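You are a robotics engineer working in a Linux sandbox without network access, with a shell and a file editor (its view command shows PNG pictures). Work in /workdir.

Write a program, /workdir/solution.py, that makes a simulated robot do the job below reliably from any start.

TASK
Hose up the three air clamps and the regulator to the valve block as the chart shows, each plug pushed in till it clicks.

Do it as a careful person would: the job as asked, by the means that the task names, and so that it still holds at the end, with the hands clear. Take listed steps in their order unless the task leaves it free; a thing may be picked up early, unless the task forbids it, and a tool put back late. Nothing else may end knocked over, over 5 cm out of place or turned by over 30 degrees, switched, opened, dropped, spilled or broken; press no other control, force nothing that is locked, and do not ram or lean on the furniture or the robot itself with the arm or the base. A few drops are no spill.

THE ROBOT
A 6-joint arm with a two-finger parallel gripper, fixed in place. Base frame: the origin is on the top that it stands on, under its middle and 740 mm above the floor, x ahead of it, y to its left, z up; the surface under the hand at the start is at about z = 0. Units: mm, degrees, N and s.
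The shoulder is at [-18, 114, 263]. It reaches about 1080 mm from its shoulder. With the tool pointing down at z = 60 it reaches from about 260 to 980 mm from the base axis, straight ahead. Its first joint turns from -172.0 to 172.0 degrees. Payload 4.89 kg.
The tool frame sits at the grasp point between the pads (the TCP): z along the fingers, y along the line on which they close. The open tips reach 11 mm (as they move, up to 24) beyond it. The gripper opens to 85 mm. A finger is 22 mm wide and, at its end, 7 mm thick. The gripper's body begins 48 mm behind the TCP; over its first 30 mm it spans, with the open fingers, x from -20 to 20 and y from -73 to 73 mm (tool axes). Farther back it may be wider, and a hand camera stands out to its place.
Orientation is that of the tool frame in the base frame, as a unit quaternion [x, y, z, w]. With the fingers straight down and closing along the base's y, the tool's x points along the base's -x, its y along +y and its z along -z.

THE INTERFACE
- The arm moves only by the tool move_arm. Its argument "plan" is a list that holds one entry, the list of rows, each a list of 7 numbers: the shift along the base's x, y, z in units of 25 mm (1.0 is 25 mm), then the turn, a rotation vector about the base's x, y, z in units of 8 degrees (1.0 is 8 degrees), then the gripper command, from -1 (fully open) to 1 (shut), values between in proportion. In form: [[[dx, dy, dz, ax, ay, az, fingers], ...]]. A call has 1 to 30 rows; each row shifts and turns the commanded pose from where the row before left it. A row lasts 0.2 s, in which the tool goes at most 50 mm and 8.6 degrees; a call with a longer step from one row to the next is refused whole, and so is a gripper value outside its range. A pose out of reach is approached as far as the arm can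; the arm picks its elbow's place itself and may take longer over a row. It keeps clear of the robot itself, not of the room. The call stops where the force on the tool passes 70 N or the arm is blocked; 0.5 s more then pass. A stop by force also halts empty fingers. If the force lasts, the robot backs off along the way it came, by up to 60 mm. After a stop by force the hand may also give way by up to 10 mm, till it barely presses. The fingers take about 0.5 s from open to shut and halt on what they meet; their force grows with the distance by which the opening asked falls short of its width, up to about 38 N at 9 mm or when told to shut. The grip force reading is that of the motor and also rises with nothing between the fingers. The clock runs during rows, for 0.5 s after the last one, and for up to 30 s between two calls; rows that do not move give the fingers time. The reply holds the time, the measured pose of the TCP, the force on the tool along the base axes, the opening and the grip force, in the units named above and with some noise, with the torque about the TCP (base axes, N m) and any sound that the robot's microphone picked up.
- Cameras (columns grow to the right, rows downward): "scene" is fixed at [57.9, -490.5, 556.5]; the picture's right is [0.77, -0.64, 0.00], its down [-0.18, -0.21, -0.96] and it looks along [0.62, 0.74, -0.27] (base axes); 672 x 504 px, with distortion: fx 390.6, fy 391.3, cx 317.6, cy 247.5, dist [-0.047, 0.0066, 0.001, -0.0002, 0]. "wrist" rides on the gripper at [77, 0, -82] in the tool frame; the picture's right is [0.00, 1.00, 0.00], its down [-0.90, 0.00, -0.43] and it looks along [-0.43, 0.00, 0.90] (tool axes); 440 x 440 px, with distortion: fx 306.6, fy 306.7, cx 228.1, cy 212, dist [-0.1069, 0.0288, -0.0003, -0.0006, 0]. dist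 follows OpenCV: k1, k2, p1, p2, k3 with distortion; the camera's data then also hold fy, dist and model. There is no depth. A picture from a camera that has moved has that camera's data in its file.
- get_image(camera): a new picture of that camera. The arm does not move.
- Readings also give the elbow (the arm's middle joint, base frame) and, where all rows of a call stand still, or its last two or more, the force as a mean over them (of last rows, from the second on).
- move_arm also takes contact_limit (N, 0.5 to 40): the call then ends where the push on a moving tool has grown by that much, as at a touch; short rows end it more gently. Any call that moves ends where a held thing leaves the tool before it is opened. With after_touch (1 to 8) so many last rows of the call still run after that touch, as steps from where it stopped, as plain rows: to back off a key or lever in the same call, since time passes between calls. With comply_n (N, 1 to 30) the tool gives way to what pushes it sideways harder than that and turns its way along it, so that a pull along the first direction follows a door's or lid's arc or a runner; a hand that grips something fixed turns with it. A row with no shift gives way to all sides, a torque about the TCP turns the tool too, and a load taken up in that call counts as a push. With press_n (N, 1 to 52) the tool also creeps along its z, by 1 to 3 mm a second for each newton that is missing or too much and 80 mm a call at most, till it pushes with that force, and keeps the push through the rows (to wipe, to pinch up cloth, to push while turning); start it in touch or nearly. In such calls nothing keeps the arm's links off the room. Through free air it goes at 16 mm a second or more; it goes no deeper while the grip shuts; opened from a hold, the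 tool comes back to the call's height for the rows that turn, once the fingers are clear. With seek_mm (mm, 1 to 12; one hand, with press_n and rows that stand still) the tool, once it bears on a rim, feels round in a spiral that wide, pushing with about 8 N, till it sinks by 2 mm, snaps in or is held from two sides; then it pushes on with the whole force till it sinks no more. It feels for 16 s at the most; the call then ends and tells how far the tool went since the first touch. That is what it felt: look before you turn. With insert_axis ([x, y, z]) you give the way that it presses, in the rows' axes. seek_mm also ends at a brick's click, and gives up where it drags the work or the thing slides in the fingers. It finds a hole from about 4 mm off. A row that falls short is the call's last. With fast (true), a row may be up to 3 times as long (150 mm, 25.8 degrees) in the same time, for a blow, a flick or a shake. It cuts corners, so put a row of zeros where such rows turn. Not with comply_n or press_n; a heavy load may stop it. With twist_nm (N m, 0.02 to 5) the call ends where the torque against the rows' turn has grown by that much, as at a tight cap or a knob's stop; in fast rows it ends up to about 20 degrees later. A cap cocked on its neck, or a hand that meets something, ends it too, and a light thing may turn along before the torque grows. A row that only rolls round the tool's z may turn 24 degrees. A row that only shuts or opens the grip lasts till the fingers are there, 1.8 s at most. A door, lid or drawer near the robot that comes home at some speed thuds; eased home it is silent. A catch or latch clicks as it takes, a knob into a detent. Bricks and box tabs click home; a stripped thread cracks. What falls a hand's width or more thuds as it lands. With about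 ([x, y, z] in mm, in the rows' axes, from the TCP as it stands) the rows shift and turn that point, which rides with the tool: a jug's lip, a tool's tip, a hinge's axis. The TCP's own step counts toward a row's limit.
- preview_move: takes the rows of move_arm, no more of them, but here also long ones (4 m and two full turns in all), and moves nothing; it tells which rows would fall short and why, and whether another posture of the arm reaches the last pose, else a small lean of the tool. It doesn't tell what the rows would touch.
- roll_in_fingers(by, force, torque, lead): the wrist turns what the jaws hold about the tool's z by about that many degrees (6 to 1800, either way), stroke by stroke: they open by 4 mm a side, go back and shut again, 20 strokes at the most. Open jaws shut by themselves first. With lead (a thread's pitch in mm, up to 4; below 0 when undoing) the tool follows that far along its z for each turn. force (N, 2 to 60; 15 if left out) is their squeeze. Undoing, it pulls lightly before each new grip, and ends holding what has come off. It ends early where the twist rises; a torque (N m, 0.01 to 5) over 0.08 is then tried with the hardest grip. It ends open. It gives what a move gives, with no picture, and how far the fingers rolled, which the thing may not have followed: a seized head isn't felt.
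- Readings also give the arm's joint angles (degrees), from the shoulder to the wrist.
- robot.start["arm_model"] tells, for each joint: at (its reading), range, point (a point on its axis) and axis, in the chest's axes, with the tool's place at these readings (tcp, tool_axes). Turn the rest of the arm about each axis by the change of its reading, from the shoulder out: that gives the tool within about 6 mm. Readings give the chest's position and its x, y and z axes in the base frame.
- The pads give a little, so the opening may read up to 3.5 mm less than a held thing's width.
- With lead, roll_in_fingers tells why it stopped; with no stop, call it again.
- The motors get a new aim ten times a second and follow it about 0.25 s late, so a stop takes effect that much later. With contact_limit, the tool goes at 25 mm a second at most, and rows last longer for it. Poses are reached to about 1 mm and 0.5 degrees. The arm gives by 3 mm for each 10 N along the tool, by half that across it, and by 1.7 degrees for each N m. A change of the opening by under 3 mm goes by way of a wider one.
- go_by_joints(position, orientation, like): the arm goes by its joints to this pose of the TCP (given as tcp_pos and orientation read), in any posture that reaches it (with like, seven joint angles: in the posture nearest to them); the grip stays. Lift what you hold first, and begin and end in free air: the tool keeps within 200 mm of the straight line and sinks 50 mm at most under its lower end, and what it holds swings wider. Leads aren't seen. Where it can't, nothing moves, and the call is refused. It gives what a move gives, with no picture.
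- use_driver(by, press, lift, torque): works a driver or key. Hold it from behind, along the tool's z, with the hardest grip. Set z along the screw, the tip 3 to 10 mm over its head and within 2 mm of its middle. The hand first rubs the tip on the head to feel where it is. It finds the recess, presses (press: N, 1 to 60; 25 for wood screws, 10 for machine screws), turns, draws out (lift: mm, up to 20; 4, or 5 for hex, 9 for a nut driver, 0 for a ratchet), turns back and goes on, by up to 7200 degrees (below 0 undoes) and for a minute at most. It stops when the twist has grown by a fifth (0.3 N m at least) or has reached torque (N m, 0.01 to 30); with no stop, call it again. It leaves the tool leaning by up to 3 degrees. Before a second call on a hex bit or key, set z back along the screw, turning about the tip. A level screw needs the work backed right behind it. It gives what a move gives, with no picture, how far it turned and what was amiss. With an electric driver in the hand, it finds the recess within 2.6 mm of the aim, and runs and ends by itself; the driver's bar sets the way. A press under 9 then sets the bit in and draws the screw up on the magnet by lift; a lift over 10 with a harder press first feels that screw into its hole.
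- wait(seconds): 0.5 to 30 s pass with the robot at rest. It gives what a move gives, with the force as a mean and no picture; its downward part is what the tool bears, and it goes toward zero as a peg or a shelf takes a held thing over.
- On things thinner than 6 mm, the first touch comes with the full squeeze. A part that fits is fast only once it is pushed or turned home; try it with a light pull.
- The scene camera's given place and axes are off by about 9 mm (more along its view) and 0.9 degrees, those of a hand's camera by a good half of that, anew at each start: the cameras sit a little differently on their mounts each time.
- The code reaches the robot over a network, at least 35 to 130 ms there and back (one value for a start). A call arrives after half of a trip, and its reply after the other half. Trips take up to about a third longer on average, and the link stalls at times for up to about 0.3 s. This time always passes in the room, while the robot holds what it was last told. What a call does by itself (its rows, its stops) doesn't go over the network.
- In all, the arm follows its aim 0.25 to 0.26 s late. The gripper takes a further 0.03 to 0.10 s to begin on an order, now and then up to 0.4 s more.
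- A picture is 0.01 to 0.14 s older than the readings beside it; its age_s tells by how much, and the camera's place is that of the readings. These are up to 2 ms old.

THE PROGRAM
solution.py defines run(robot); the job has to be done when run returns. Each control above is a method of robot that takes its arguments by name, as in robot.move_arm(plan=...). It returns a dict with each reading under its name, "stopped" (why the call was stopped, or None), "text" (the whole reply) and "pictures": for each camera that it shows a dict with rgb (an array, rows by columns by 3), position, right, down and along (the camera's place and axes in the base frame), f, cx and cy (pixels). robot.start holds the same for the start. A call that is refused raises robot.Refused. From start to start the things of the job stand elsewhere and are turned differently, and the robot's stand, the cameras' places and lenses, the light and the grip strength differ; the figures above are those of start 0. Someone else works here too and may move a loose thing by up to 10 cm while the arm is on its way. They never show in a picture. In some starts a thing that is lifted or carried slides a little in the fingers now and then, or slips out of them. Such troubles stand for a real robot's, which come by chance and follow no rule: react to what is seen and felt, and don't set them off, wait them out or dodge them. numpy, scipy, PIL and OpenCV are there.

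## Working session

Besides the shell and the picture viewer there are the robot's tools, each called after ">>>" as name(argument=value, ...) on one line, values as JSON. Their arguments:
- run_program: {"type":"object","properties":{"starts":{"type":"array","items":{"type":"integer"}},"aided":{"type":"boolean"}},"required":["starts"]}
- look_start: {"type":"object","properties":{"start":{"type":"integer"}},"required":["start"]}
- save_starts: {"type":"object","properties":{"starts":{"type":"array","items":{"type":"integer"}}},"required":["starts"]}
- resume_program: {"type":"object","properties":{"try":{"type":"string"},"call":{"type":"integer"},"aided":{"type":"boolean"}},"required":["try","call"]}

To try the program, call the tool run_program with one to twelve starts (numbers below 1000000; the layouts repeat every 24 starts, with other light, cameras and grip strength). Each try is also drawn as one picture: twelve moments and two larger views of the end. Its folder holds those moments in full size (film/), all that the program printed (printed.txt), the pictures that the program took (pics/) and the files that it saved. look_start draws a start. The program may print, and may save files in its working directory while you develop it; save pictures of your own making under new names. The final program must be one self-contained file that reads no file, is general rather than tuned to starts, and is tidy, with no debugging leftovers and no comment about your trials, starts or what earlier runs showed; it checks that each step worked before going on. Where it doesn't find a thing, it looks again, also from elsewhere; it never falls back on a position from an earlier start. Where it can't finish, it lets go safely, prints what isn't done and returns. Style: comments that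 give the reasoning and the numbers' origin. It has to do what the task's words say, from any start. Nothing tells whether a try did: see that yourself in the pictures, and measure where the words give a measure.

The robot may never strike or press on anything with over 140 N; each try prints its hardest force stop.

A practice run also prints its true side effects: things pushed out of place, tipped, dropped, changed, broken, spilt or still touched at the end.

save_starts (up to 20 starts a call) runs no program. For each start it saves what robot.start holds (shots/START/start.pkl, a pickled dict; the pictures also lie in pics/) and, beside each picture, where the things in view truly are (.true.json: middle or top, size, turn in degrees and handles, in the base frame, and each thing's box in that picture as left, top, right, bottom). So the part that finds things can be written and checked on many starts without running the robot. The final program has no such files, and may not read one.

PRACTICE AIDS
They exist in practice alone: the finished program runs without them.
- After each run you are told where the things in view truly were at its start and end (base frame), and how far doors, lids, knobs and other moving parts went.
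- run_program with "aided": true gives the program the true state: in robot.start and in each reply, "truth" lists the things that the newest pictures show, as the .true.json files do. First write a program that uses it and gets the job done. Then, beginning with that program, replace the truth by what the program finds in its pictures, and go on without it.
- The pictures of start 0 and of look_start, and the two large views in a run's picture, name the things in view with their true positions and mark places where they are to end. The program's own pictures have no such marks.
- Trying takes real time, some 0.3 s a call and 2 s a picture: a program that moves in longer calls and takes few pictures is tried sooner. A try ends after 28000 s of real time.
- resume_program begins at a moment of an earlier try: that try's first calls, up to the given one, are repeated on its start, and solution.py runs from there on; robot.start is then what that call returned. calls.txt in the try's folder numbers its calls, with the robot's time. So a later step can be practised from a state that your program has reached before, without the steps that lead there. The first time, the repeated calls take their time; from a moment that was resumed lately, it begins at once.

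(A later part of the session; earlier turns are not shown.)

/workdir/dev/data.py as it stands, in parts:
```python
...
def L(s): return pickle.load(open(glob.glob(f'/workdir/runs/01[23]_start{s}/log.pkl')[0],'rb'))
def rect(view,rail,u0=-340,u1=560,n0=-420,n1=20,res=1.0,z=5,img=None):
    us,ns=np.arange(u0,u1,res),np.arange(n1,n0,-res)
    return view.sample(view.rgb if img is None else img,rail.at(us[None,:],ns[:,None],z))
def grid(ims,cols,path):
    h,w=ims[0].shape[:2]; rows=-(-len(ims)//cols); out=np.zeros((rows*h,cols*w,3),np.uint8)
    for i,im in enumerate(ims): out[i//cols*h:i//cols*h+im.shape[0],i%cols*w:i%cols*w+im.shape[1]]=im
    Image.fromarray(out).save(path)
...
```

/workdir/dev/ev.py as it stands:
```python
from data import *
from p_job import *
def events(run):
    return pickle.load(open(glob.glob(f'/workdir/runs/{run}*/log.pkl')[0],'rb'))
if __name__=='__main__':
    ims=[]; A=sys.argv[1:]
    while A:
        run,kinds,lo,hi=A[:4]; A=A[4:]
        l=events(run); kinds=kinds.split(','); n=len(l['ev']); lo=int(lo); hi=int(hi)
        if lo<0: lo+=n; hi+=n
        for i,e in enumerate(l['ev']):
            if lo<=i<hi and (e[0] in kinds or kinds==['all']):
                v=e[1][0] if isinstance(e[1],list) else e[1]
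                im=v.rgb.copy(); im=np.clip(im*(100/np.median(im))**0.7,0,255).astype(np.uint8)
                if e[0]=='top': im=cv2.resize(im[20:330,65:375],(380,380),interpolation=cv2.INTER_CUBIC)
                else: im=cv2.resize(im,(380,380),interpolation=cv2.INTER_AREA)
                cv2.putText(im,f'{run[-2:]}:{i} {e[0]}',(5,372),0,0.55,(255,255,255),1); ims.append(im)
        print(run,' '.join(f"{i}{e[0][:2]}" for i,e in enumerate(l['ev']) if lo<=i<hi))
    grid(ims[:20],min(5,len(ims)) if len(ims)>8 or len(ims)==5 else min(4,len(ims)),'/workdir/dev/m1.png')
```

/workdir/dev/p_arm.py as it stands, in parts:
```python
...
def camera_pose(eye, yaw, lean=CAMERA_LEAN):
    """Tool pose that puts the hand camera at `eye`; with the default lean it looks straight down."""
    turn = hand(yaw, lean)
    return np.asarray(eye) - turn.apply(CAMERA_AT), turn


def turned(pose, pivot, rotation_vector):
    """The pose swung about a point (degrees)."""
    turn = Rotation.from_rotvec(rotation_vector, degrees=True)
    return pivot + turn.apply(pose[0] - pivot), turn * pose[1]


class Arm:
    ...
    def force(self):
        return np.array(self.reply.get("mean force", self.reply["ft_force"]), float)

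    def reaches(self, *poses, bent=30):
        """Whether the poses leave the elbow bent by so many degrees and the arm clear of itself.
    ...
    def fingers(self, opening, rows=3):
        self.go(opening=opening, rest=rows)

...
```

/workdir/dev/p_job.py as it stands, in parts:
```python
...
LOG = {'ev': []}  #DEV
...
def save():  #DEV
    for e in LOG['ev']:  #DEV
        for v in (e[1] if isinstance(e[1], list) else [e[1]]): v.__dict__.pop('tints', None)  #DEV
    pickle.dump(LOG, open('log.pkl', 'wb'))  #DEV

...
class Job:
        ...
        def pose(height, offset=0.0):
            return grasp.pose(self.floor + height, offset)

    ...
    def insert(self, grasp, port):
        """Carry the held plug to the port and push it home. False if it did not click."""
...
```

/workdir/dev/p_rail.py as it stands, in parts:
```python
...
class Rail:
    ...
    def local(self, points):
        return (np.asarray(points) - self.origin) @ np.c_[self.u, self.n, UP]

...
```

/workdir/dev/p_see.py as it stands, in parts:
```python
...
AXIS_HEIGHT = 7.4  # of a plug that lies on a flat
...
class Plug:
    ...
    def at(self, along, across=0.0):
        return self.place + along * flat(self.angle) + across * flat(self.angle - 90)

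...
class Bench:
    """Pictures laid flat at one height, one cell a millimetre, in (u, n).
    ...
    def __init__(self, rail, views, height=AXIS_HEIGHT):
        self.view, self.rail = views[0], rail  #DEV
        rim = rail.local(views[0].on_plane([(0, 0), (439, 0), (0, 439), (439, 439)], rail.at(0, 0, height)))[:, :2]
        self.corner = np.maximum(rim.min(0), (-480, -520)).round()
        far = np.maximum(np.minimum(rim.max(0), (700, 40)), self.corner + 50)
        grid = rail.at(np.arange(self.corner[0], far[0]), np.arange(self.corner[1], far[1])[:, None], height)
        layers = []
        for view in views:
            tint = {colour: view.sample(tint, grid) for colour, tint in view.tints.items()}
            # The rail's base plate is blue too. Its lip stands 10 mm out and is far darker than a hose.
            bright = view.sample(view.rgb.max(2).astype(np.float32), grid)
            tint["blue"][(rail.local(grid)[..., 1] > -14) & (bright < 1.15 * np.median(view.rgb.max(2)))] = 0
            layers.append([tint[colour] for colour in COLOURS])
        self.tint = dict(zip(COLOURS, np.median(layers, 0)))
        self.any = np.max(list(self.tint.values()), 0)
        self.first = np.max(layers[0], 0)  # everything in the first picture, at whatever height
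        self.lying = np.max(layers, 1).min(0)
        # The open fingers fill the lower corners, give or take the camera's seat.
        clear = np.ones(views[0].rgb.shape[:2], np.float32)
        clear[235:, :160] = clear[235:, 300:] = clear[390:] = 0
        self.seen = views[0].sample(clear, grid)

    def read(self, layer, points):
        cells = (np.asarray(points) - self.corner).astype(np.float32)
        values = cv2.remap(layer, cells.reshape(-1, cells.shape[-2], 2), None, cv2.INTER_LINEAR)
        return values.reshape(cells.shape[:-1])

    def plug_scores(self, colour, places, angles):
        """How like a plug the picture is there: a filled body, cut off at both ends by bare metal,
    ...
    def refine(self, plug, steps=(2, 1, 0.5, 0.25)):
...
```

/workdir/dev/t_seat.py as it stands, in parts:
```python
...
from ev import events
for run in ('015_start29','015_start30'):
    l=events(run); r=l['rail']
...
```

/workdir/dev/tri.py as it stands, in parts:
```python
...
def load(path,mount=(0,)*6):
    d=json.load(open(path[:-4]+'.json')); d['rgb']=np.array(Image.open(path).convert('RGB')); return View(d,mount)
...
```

View /workdir/start0/pics/000_scene.png

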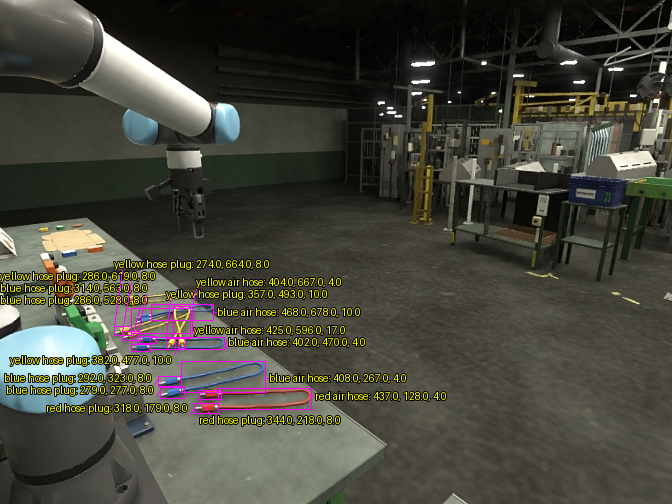

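```bash
cd /workdir/dev && cat data.py; python3 ev.py 016_start29 top -6 -3 016_start30 all 6 11 016_start34 all 6 10 016_start33 top -5 -2
```

```text
import sys,pickle,glob; sys.path.insert(0,'/workdir/dev')
from p_see import *
from PIL import Image
np.set_printoptions(precision=1,suppress=True,linewidth=200)
def L(s): return pickle.load(open(glob.glob(f'/workdir/runs/01[23]_start{s}/log.pkl')[0],'rb'))
def rect(view,rail,u0=-340,u1=560,n0=-420,n1=20,res=1.0,z=5,img=None):
    us,ns=np.arange(u0,u1,res),np.arange(n1,n0,-res)
    return view.sample(view.rgb if img is None else img,rail.at(us[None,:],ns[:,None],z))
def grid(ims,cols,path):
    h,w=ims[0].shape[:2]; rows=-(-len(ims)//cols); out=np.zeros((rows*h,cols*w,3),np.uint8)
    for i,im in enumerate(ims): out[i//cols*h:i//cols*h+im.shape[0],i%cols*w:i%cols*w+im.shape[1]]=im
    Image.fromarray(out).save(path)
def bench_image(b,scale=1.5,paths=(),plugs=(),tint=False):
    h,w=b.any.shape; rail=b.rail
    us=np.arange(b.corner[0],b.corner[0]+w,1/scale); ns=np.arange(b.corner[1]+h,b.corner[1],-1/scale)
    if tint:
        t=b.tint; im=(np.dstack([t['red']+t['yellow'],t['yellow'],t['blue']]).clip(0,1)*255).astype(np.uint8)[::-1]; im=cv2.resize(im,(len(us),len(ns)))
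    else: im=b.view.sample(b.view.rgb,rail.at(us[None,:],ns[:,None],AXIS_HEIGHT)).copy()
    px=lambda p:np.round(np.c_[(np.atleast_2d(p)[:,0]-us[0])*scale,(ns[0]-np.atleast_2d(p)[:,1])*scale]).astype(np.int32)
    for p in paths: cv2.polylines(im,[px(p)],False,(255,255,255),1)
    for p in plugs: cv2.polylines(im,[px([p.at(14,-8.5),p.at(14,0),p.at(29),p.at(14,0),p.at(14,8.5),p.at(-14,8.5),p.at(-14,-8.5)])],True,(0,255,0),1)
    return im
016_start29 18to 19to 20to
016_start30 6to 7to 8ho 9ho 10to
016_start34 6to 7to 8ho 9ho
016_start33 46to 47to 48to
```

View /workdir/dev/m1.png

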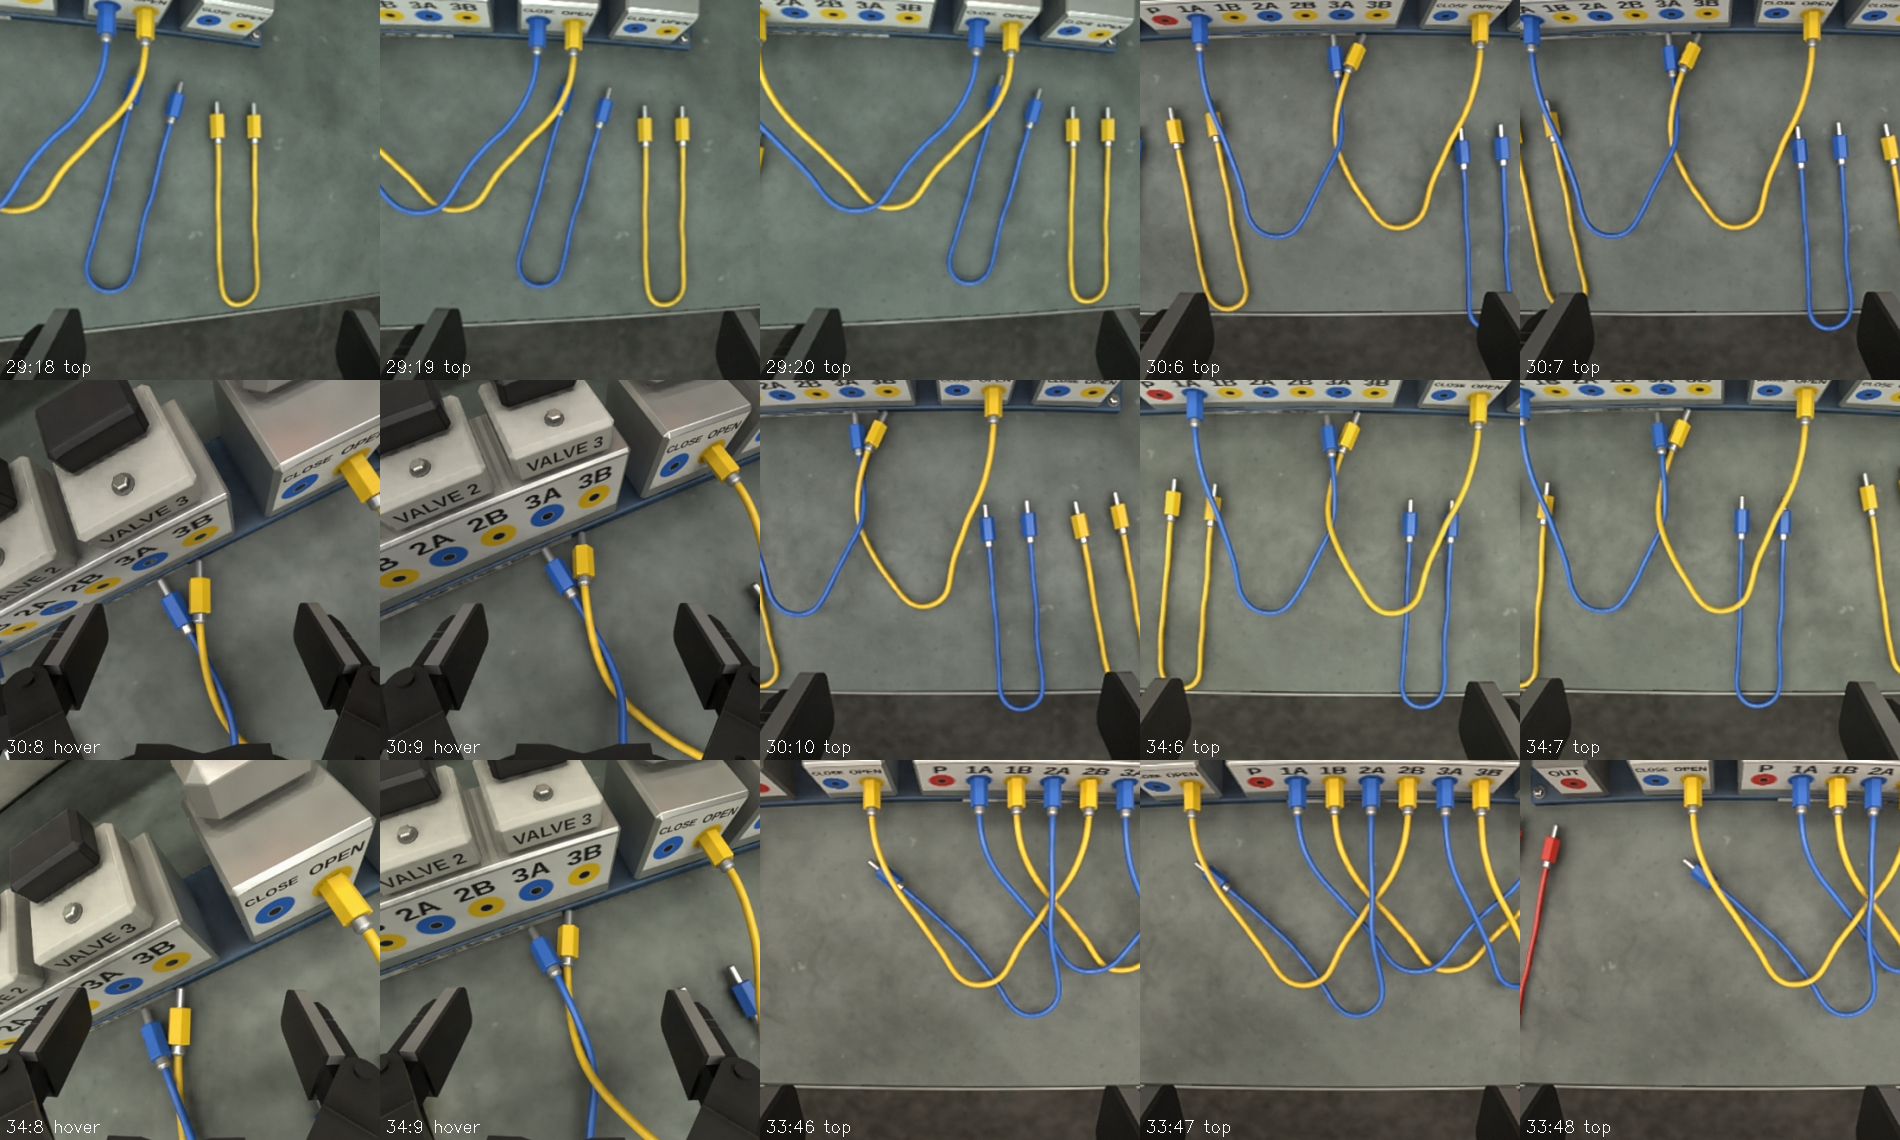

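```bash
cd /workdir && sed -n 38,62p runs/016_start33/calls.txt | cut -c1-200; echo; grep -c . runs/016_start30/calls.txt; sed -n 88,112p runs/016_start30/calls.txt | cut -c1-160
```

```text
38 55.2 s move_arm
39 55.2 s get_image
40 56.2 s move_arm
41 68.8 s move_arm
42 69.9 s move_arm
43 71.1 s move_arm
44 77.7 s move_arm
45 78.8 s move_arm
46 80.0 s move_arm
47 81.1 s move_arm
48 82.3 s move_arm
49 84.1 s move_arm
50 85.2 s move_arm
51 86.4 s move_arm
52 88.7 s move_arm
53 88.8 s get_image
54 90.6 s move_arm
55 90.6 s get_image
56 92.2 s move_arm
57 92.2 s get_image
58 96.8 s move_arm
59 96.9 s get_image
60 98.2 s move_arm
61 98.3 s get_image
62 99.5 s move_arm

263
88 140.3 s get_image
89 141.7 s move_arm
90 141.9 s get_image
91 143.1 s move_arm
92 143.2 s get_image
93 145.2 s move_arm
94 145.3 s get_image
95 146.7 s move_arm
96 146.8 s get_image
97 148.1 s move_arm
98 148.2 s get_image
99 150.1 s move_arm
100 152.3 s move_arm
101 152.4 s get_image
102 154.1 s move_arm
103 154.2 s get_image
104 155.7 s move_arm
105 155.8 s get_image
106 162.1 s move_arm
107 162.2 s get_image
108 163.6 s move_arm
109 163.7 s get_image
110 164.9 s move_arm
111 165.1 s get_image
112 167.2 s move_arm
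```

```bash
cd /workdir && ls shots | head -30; cat > dev/resume.py <<'EOF'
"""Dev only: build a Job in the middle of an earlier try."""
import pickle, glob, types
from p_job import *
import p_job
class Counting:
    def __init__(self, robot, n=0):
        self._r, self.n = robot, n
        self.start, self.Refused = dict(robot.start), robot.Refused
    def __getattr__(self, name):
        f = getattr(self._r, name)
        def call(**k):
            self.n += 1; p_job.LOG['calls'] = self.n
            return f(**k)
        return call
def job_at(robot, run, plugged=None, call=None, opening=None):
    l = pickle.load(open(glob.glob(f'/workdir/runs/{run}*/log.pkl')[0], 'rb'))
    base = l.get('start') or pickle.load(open(sorted(glob.glob('/workdir/shots/*/start.pkl'))[0], 'rb'))
    for k in ('arm_model', 'chest position'): robot.start[k] = base[k]
    job = Job.__new__(Job)
    job.arm = Arm(robot); job.arm.mount = l['mount']; job.rail = l['rail']
    if opening is not None: job.arm.grip = 1 - 2 * opening / 85
    job.spans = [(0,3),(1,6),(2,7),(4,10),(5,11),(8,12),(9,13)]
    job.floor = 1.0; job.spoilt = []
    if call is not None:
        st = [s for s in l['states'] if s[0] <= call][-1]; plugged = st[1]; job.floor = st[2]
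    job.plugged = set(plugged)
    p_job.LOG.update(rail=job.rail, mount=job.arm.mount, start=dict(base, pictures=None))
    return job
EOF
cat > solution.py <<'EOF'
import sys, io, traceback, contextlib, importlib; sys.path.insert(0,'/workdir/dev')
import p_job, resume
def run(robot):
    name=open('/workdir/dev/current.txt').read().strip()
    with open('out.txt','w',buffering=1) as f, contextlib.redirect_stdout(f):
        try: importlib.import_module(name).run(resume.Counting(robot))
        except Exception: traceback.print_exc(file=f)
        p_job.save()
    print(open('out.txt').read().splitlines()[-1])
EOF
cat > dev/x_seek.py <<'EOF'
from resume import *
def run(robot):
    job = job_at(robot, '016_start33', plugged=(), opening=0); arm, rail = job.arm, job.rail
    p0 = arm.pose()[0]
    ax=[float(x) for x in rail.n]
    def show(tag): print(tag, arm.reply['clock'], (rail.local(arm.pose()[0])-rail.local(p0)).round(1), (arm.force()@np.c_[rail.u,rail.n,UP]).round(1), arm.reply['wrist_torque'], arm.reply['stopped'], arm.reply.get('heard'))
    arm.go(rest=29, press_n=20, seek_mm=5, insert_axis=ax); show('seek'); print(arm.reply['text'])
    arm.go(rest=3); show('still')
    arm.go(rest=15, press_n=20, insert_axis=ax); show('press20'); print(arm.reply['text'])
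    arm.go(rest=3); show('still')
    arm.go(rest=15, press_n=30, insert_axis=ax); show('press30')
    arm.go(rest=3); show('still')
    arm.fingers(25); show('open')
    arm.go(rest=3); show('still')
    print('end')
EOF
echo x_seek > dev/current.txt
```

```text
0
1
10
11
12
13
14
15
16
17
18
19
2
20
21
22
23
28
3
5
6
7
8
9
```

>>> resume_program(try="016_start33", call=40)

```text
start 33: the program ran to its end; ended at 82 s after 8 calls; force stops 0; side effects: none; picture: runs/017_start33/film.png
truly, at the start (base frame, mm): red air hose middle [323.0, 105.0, 4.0]; red hose plug middle [195.0, 116.0, 8.0], turned 75.0 degrees; red hose plug middle [207.0, 161.0, 8.0], turned 75.0 degrees; blue air hose middle [364.0, 202.0, 4.0]; blue hose plug middle [241.0, 242.0, 8.0], turned 61.0 degrees; blue hose plug middle [264.0, 283.0, 8.0], turned 61.0 degrees; yellow air hose middle [349.0, 388.0, 4.0]; yellow hose plug middle [231.0, 336.0, 8.0], turned 103.0 degrees; yellow hose plug middle [220.0, 382.0, 8.0], turned 103.0 degrees; blue air hose middle [385.0, 491.0, 4.0]; blue hose plug middle [257.0, 483.0, 8.0], turned 83.0 degrees; blue hose plug middle [262.0, 530.0, 8.0], turned 83.0 degrees; yellow air hose middle [364.0, 598.0, 4.0]; yellow hose plug middle [237.0, 572.0, 8.0], turned 91.0 degrees; yellow hose plug middle [237.0, 619.0, 8.0], turned 91.0 degrees; blue air hose middle [410.0, 687.0, 4.0]
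truly, at the end (base frame, mm): red air hose middle [323.0, 105.0, 4.0]; red hose plug middle [195.0, 116.0, 8.0], turned 75.0 degrees; red hose plug middle [207.0, 161.0, 8.0], turned 75.0 degrees; blue air hose middle [364.0, 202.0, 4.0]; blue hose plug middle [241.0, 242.0, 8.0], turned 61.0 degrees; blue hose plug middle [264.0, 283.0, 8.0], turned 61.0 degrees; yellow air hose middle [349.0, 388.0, 4.0]; yellow hose plug middle [231.0, 336.0, 8.0], turned 103.0 degrees; yellow hose plug middle [220.0, 382.0, 8.0], turned 103.0 degrees; blue air hose middle [305.0, 439.0, 20.0]; blue hose plug middle [167.0, 428.0, 50.0], turned 90.0 degrees; blue hose plug middle [218.0, 544.0, 8.0], turned 53.0 degrees; yellow air hose middle [364.0, 598.0, 4.0]; blue air hose middle [410.0, 687.0, 4.0]
end
```

```bash
cd /workdir; cat runs/017_start33/out.txt | cut -c1-900
```

```text
seek 68.7 [-0.6  9.1  0.4] [-2.3 -2.7  0.4] [-0.05, -0.04, 0.09] None None
clock: 68.7
tcp_pos: [196.8, 427.7, 67.5]
orientation: [0.009, 0.924, 0.005, -0.382]
ft_force: [2.7, -2.7, -0.3]
mean force: [2.7, -2.29, 0.44]
wrist_torque: [-0.05, -0.04, 0.09]
opening: 17.3
grasp_force: 36.2
joint angles: [39.2, 30.4, 0.0, 116.9, 110.2, 62.8, 31.1]
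elbow: [220.9, 142.5, 628.9]
joints allow a turn about the tool's z of: [140.0, -200.0]
chest position: [0.1, 0.3, 263.1]
chest axes: [[1.0, 0.0, 0.0], [0.0, 1.0, 0.0], [0.0, 0.0, 1.0]]
still 69.9 [-0.6  9.1  0.4] [-2.6 -2.8  0.3] [-0.07, -0.05, 0.11] None None
press20 73.5 [-0.6 20.5  0.9] [ -4.3 -11.1   0.4] [-0.07, -0.25, 0.19] None snap
clock: 73.5
tcp_pos: [185.4, 427.7, 68.0]
orientation: [0.009, 0.926, 0.003, -0.376]
ft_force: [15.2, -4.2, -1.1]
mean force: [11.13, -4.26, 0.38]
wrist_torque: [-0.07, -0.25, 0.19]
opening: 17.3
grasp_force: 36.4
joint angles: [40.3, 29.6, 0.0, 118.4, 111.8, 62.6, 32.3]
elbow: [216.6, 139.2, 631.2]
joints allow a turn about the tool's z of: [140.0, -200.0]
chest position: [0.1, 0.3, 263.1]
chest axes: [[1.0, 0.0, 0.0], [0.0, 1.0, 0.0], [0.0, 0.0, 1.0]]
heard: snap
still 74.6 [-0.6 20.5  0.9] [ -3.6 -15.6  -0.3] [-0.08, -0.26, 0.18] None None
press30 78.2 [-0.5 23.1  1.3] [ -5.7 -24.5  -2.2] [-0.06, -0.45, 0.21] None None
still 79.3 [-0.5 23.1  1.3] [ -5.3 -26.5  -3. ] [-0.1, -0.46, 0.24] None None
open 81.1 [-0.5 23.   1.3] [-0.1 -0.3 -0. ] [0.02, 0.0, -0.03] None None
still 82.3 [-0.5 23.   1.2] [-0.  -0.1 -0.2] [0.02, 0.01, 0.03] None None
end
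```

```bash
cd /workdir/dev && cat > t_hid.py <<'EOF'
from ev import *
import p_see
def plugs2(b,colour,lo=0.45):
    own=b.tint[colour]
    thick = (cv2.blur(b.any,(13,13))[::3,::3]>0.62)&(cv2.blur(b.most[colour],(13,13))[::3,::3]>0.3)
    places = np.argwhere(thick)[:, ::-1] * 3 + b.corner
    places = places[places[:, 1] < -18]
    if not len(places): return []
    angles = np.arange(0, 360, 12.0)
    scores = np.array([b.plug_scores(colour, places, np.full(len(places), angle)) for angle in angles])
    found, best = [], scores.max(0)
    while best.max() > 0.3:
        k = best.argmax()
        plug = b.refine(Plug(colour, places[k], angles[scores[:, k].argmax()]))
        best[np.linalg.norm(places - places[k], axis=1) < 12] = 0
        if plug.score > lo and all(np.linalg.norm(plug.place - other.place) > 14 for other in found): found.append(plug)
    return found
tiles=[]
for run in ['016_start29','016_start30','016_start33','016_start34','015_start29','015_start30']:
    l=events(run); rail=l['rail']; last=None
    for i,e in enumerate(l['ev']):
        if e[0]!='top': continue
        key=(len(e[2]),round(rail.local(e[1][0].at)[0]/30))
        if key==last or (run[-2:] in('30','34') and i>10) or (run=='016_start29' and i>18): continue
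        last=key
        b=Bench(rail,e[1]); b.most=b.tint
        for c in COLOURS:
            for p in plugs2(b,c):
                if p.score<0.85:
                    im=rect(e[1][0],rail,p.place[0]-40,p.place[0]+40-1e-6,p.place[1]-40+1e-6,p.place[1]+40,0.6,AXIS_HEIGHT).copy()
                    im=np.clip(im*(100/np.median(e[1][0].rgb))**0.7,0,255).astype(np.uint8)
                    px=lambda q:np.round(np.c_[(np.array(q)[:,0]-p.place[0]+40)/.6,(p.place[1]+40-np.array(q)[:,1])/.6]).astype(np.int32)
                    cv2.polylines(im,[px([p.at(14,-8.5),p.at(14,0),p.at(29),p.at(14,0),p.at(14,8.5),p.at(-14,8.5),p.at(-14,-8.5)])],True,(0,255,0),1)
                    cv2.putText(im,f'{run[1:3]}.{run[-2:]}:{i} {c[0]}{p.score:.2f}',(2,128),0,0.42,(255,255,255),1)
                    tiles.append((p.score,im))
tiles.sort(key=lambda t:-t[0]); print(len(tiles))
grid([t[1] for t in tiles[:84]],12,'m1.png')
EOF
time python3 t_hid.py
```

```text
Traceback (most recent call last):
  File "/workdir/dev/t_hid.py", line 23, in <module>
    key=(len(e[2]),round(rail.local(e[1][0].at)[0]/30))
                                    ~~~~^^^
TypeError: 'View' object is not subscriptable

real	1m4.090s
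user	0m59.367s
sys	0m4.246s
```

View /workdir/dev/m1.png

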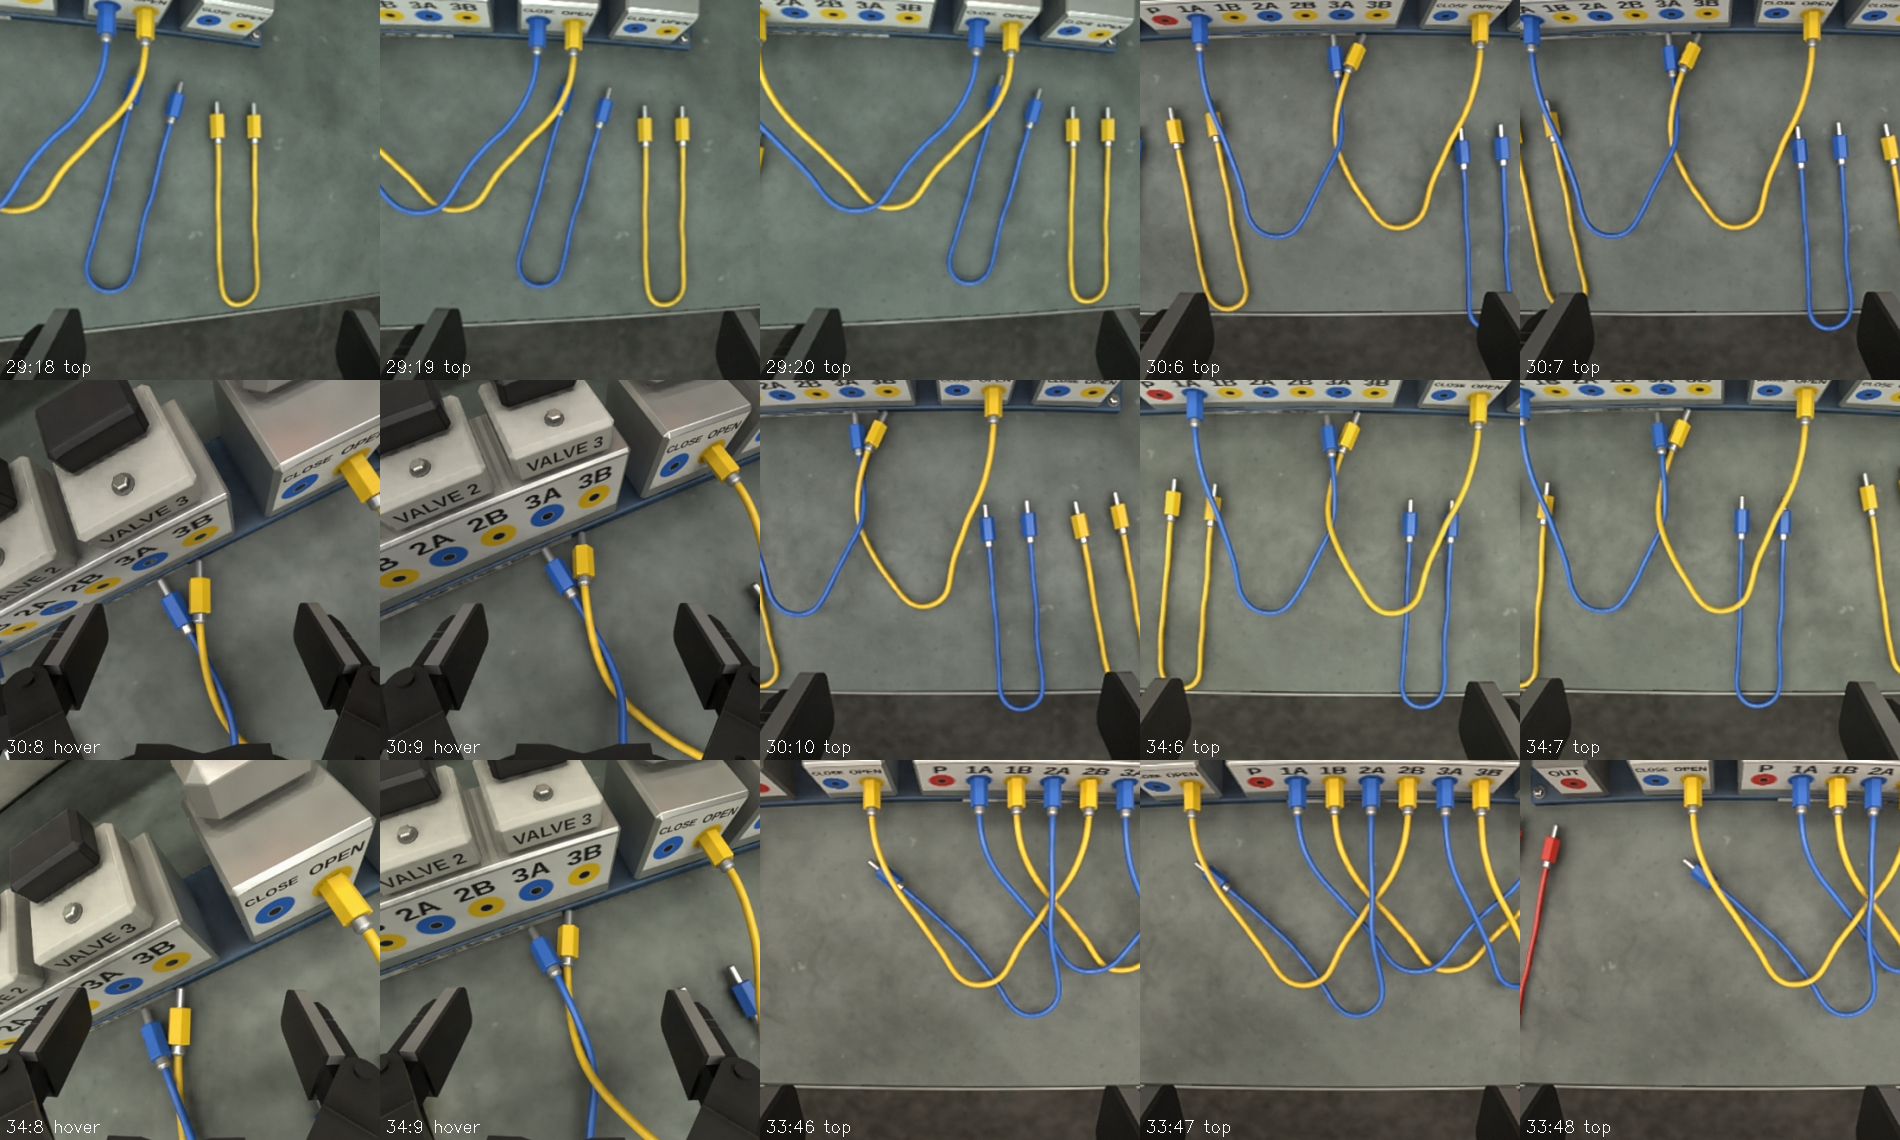

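```bash
cd /workdir/dev && python3 - <<'EOF'
import re
s=open('p_see.py').read()
s=s.replace("""        self.tint = dict(zip(COLOURS, np.median(layers, 0)))
        self.any = np.max(list(self.tint.values()), 0)
        self.first = np.max(layers[0], 0)  # everything in the first picture, at whatever height
        self.lying = np.max(layers, 1).min(0)
""","""        # Where blue meets yellow the blur leaves a grey seam, which is closed here.
        covered = [cv2.morphologyEx(np.max(layer, 0), cv2.MORPH_CLOSE, np.ones((5, 5))) for layer in layers]
        self.any = np.median(covered, 0)
        # What is covered in every picture has the colours that show in any of them.
        self.tint = dict(zip(COLOURS, np.maximum(np.median(layers, 0), 0.8 * np.max(layers, 0) * np.min(covered, 0))))
        self.first = np.max(layers[0], 0)  # everything in the first picture, at whatever height
        self.lying = np.max(layers, 1).min(0)
""")
open('p_see.py','w').write(s)
s=open('t_hid.py').read()
s=s.replace(",'015_start29','015_start30'","")
open('t_hid.py','w').write(s)
EOF
time python3 t_hid.py
```

```text
195
real	0m53.180s
user	0m51.934s
sys	0m2.800s
```

View /workdir/dev/m1.png

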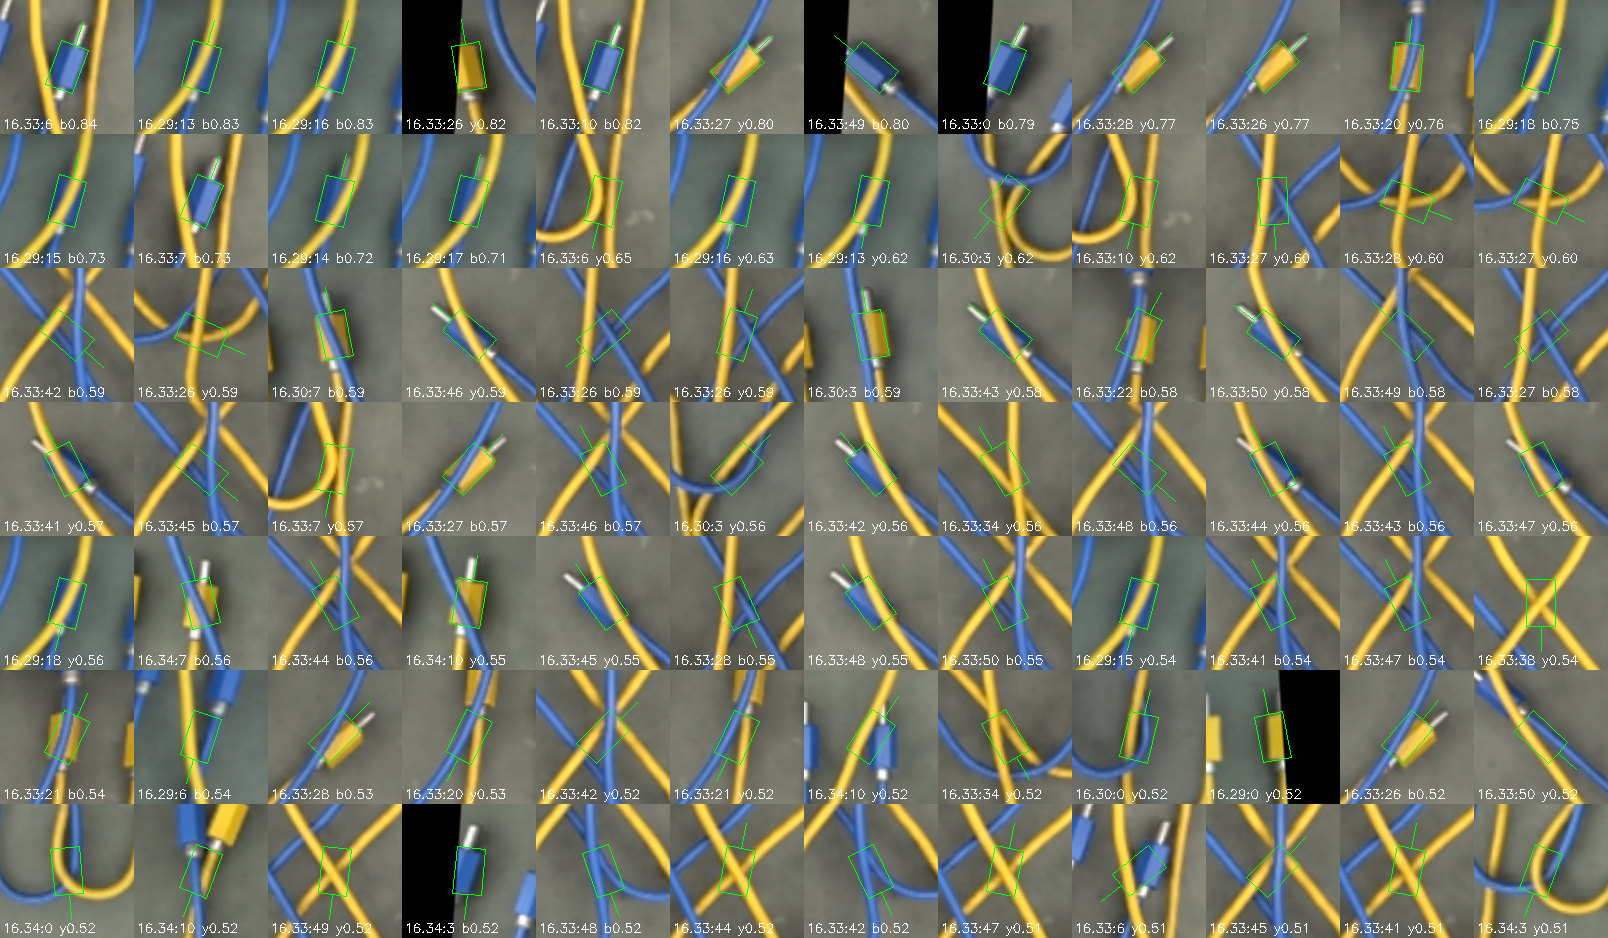

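```bash
cd /workdir/dev && cat > t_lay.py <<'EOF'
from data import *
ims=[]
for s in [24,26,27,28,35,36,38,39,40,41,42,43,45,46,47]:
    try: l=L(s)
    except Exception as e: print(s,'none'); continue
    if not ims: print(l.keys())
    rail=l['rail']; vs=l.get('tops') or l.get('top') or l.get('views')
    out=None
    for v in vs:
        im=rect(v,rail,-270,520,-370,10,1.25); c=rail.local(v.at)[0]
        us=np.arange(-270,520,1.25)
        if out is None: out=im.copy(); d=abs(us-c)
        else:
            m=abs(us-c)<d; out[:,m]=im[:,m]; d=np.minimum(d,abs(us-c))
    out=np.clip(out*(100/np.median(out))**0.7,0,255).astype(np.uint8)
    cv2.putText(out,f'L{s%24}',(5,295),0,0.7,(255,255,255),2); ims.append(out)
grid(ims,3,'m1.png')
EOF
python3 t_lay.py
```

```text
dict_keys(['cal', 'rail', 'mount', 'survey', 'chart'])Traceback (most recent call last):
  File "/workdir/dev/t_lay.py", line 9, in <module>
    for v in vs:
             ^^
TypeError: 'NoneType' object is not iterable
```

```bash
cd /workdir/dev && sed -i "s/l.get('tops')/l.get('survey')/" t_lay.py && python3 t_lay.py
```

```text
dict_keys(['cal', 'rail', 'mount', 'survey', 'chart'])
```

View /workdir/dev/m1.png

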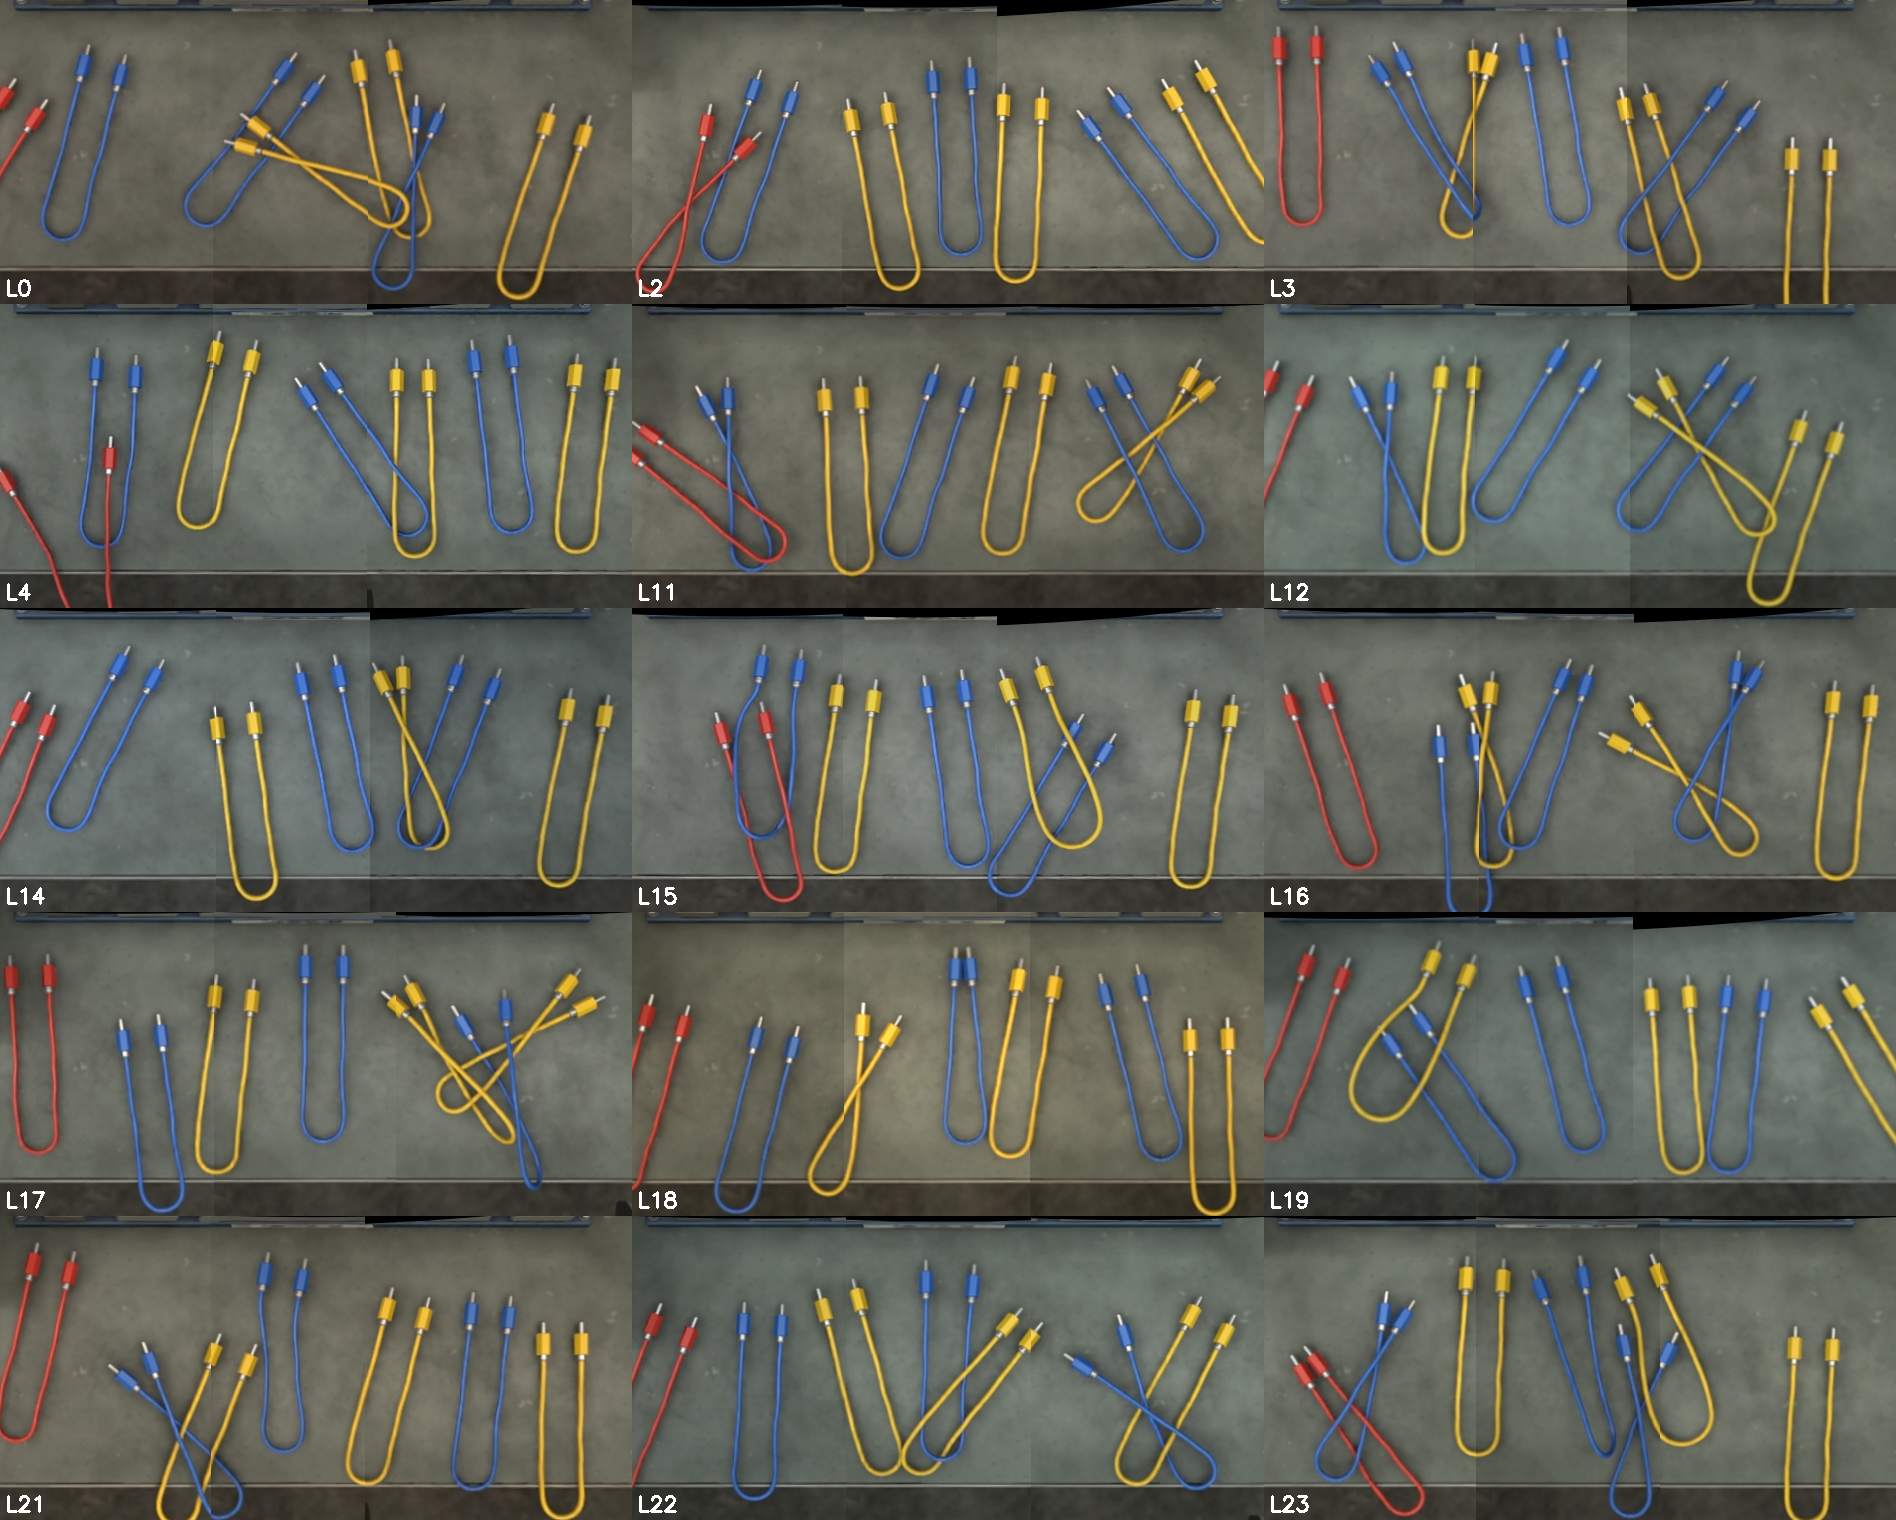

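```bash
cd /workdir/dev && cat > t_r3.py <<'EOF'
from data import *
import types
st=pickle.load(open('/workdir/shots/0/start.pkl','rb'))
arm=Arm(types.SimpleNamespace(start=st))
seen=set()
for s in range(24,48):
    try: rail=L(s)['rail']
    except Exception: continue
    key=(round(rail.values[0]/25),round(rail.values[1]/25))
    if key in seen: continue
    seen.add(key)
    row=[]
    for n in (-165,-215):
        ok=[]
        for e in range(-400,600,20):
            for target in ([e-60,e,e+60]):
                eye=rail.at(e,n,440); pose=turned(camera_pose(eye,rail.yaw,CAMERA_LEAN-8),eye,-np.degrees(np.arctan2(target-e,440))*rail.n)
                if arm.reaches(pose): ok.append((target-e,e))
        row.append({d:(min(e for k,e in ok if k==d),max(e for k,e in ok if k==d),len([e for k,e in ok if k==d])) for d in (-60,0,60)})
    print(s%24,rail.values.round(),row)
eye=rail.at(0,-165,440); p=turned(camera_pose(eye,rail.yaw,CAMERA_LEAN-8),eye,-10*rail.n); print(rail.local(p[1].apply([0,0,1])+rail.origin))
EOF
python3 t_r3.py
```

```text
0 [210. 442.  -1. 180.] [{-60: (-400, 220, 32), 0: (-400, 260, 34), 60: (-400, 280, 35)}, {-60: (-400, 200, 31), 0: (-400, 220, 32), 60: (-400, 240, 33)}]
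1 [ 442. -111.   -1.   90.] [{-60: (-400, 320, 37), 0: (-400, 340, 38), 60: (-400, 360, 39)}, {-60: (-400, 280, 35), 0: (-400, 300, 36), 60: (-400, 320, 37)}]
8 [210. 392.  -0. 180.] [{-60: (-400, 280, 35), 0: (-400, 300, 36), 60: (-400, 320, 37)}, {-60: (-400, 240, 33), 0: (-400, 260, 34), 60: (-400, 300, 36)}]
9 [159. 392.  -1. 180.] [{-60: (-400, 300, 36), 0: (-400, 340, 38), 60: (-400, 360, 39)}, {-60: (-400, 280, 35), 0: (-400, 300, 36), 60: (-400, 320, 37)}]
10 [442. -61.  -1.  90.] [{-60: (-400, 340, 38), 0: (-400, 360, 39), 60: (-400, 380, 40)}, {-60: (-400, 300, 36), 0: (-400, 340, 38), 60: (-400, 360, 39)}]
23 [111. 392.  -1. 180.] [{-60: (-400, 340, 38), 0: (-400, 360, 39), 60: (-400, 380, 40)}, {-60: (-400, 300, 36), 0: (-400, 340, 38), 60: (-400, 360, 39)}]
[ 0.2  0.3 -0.9]
```

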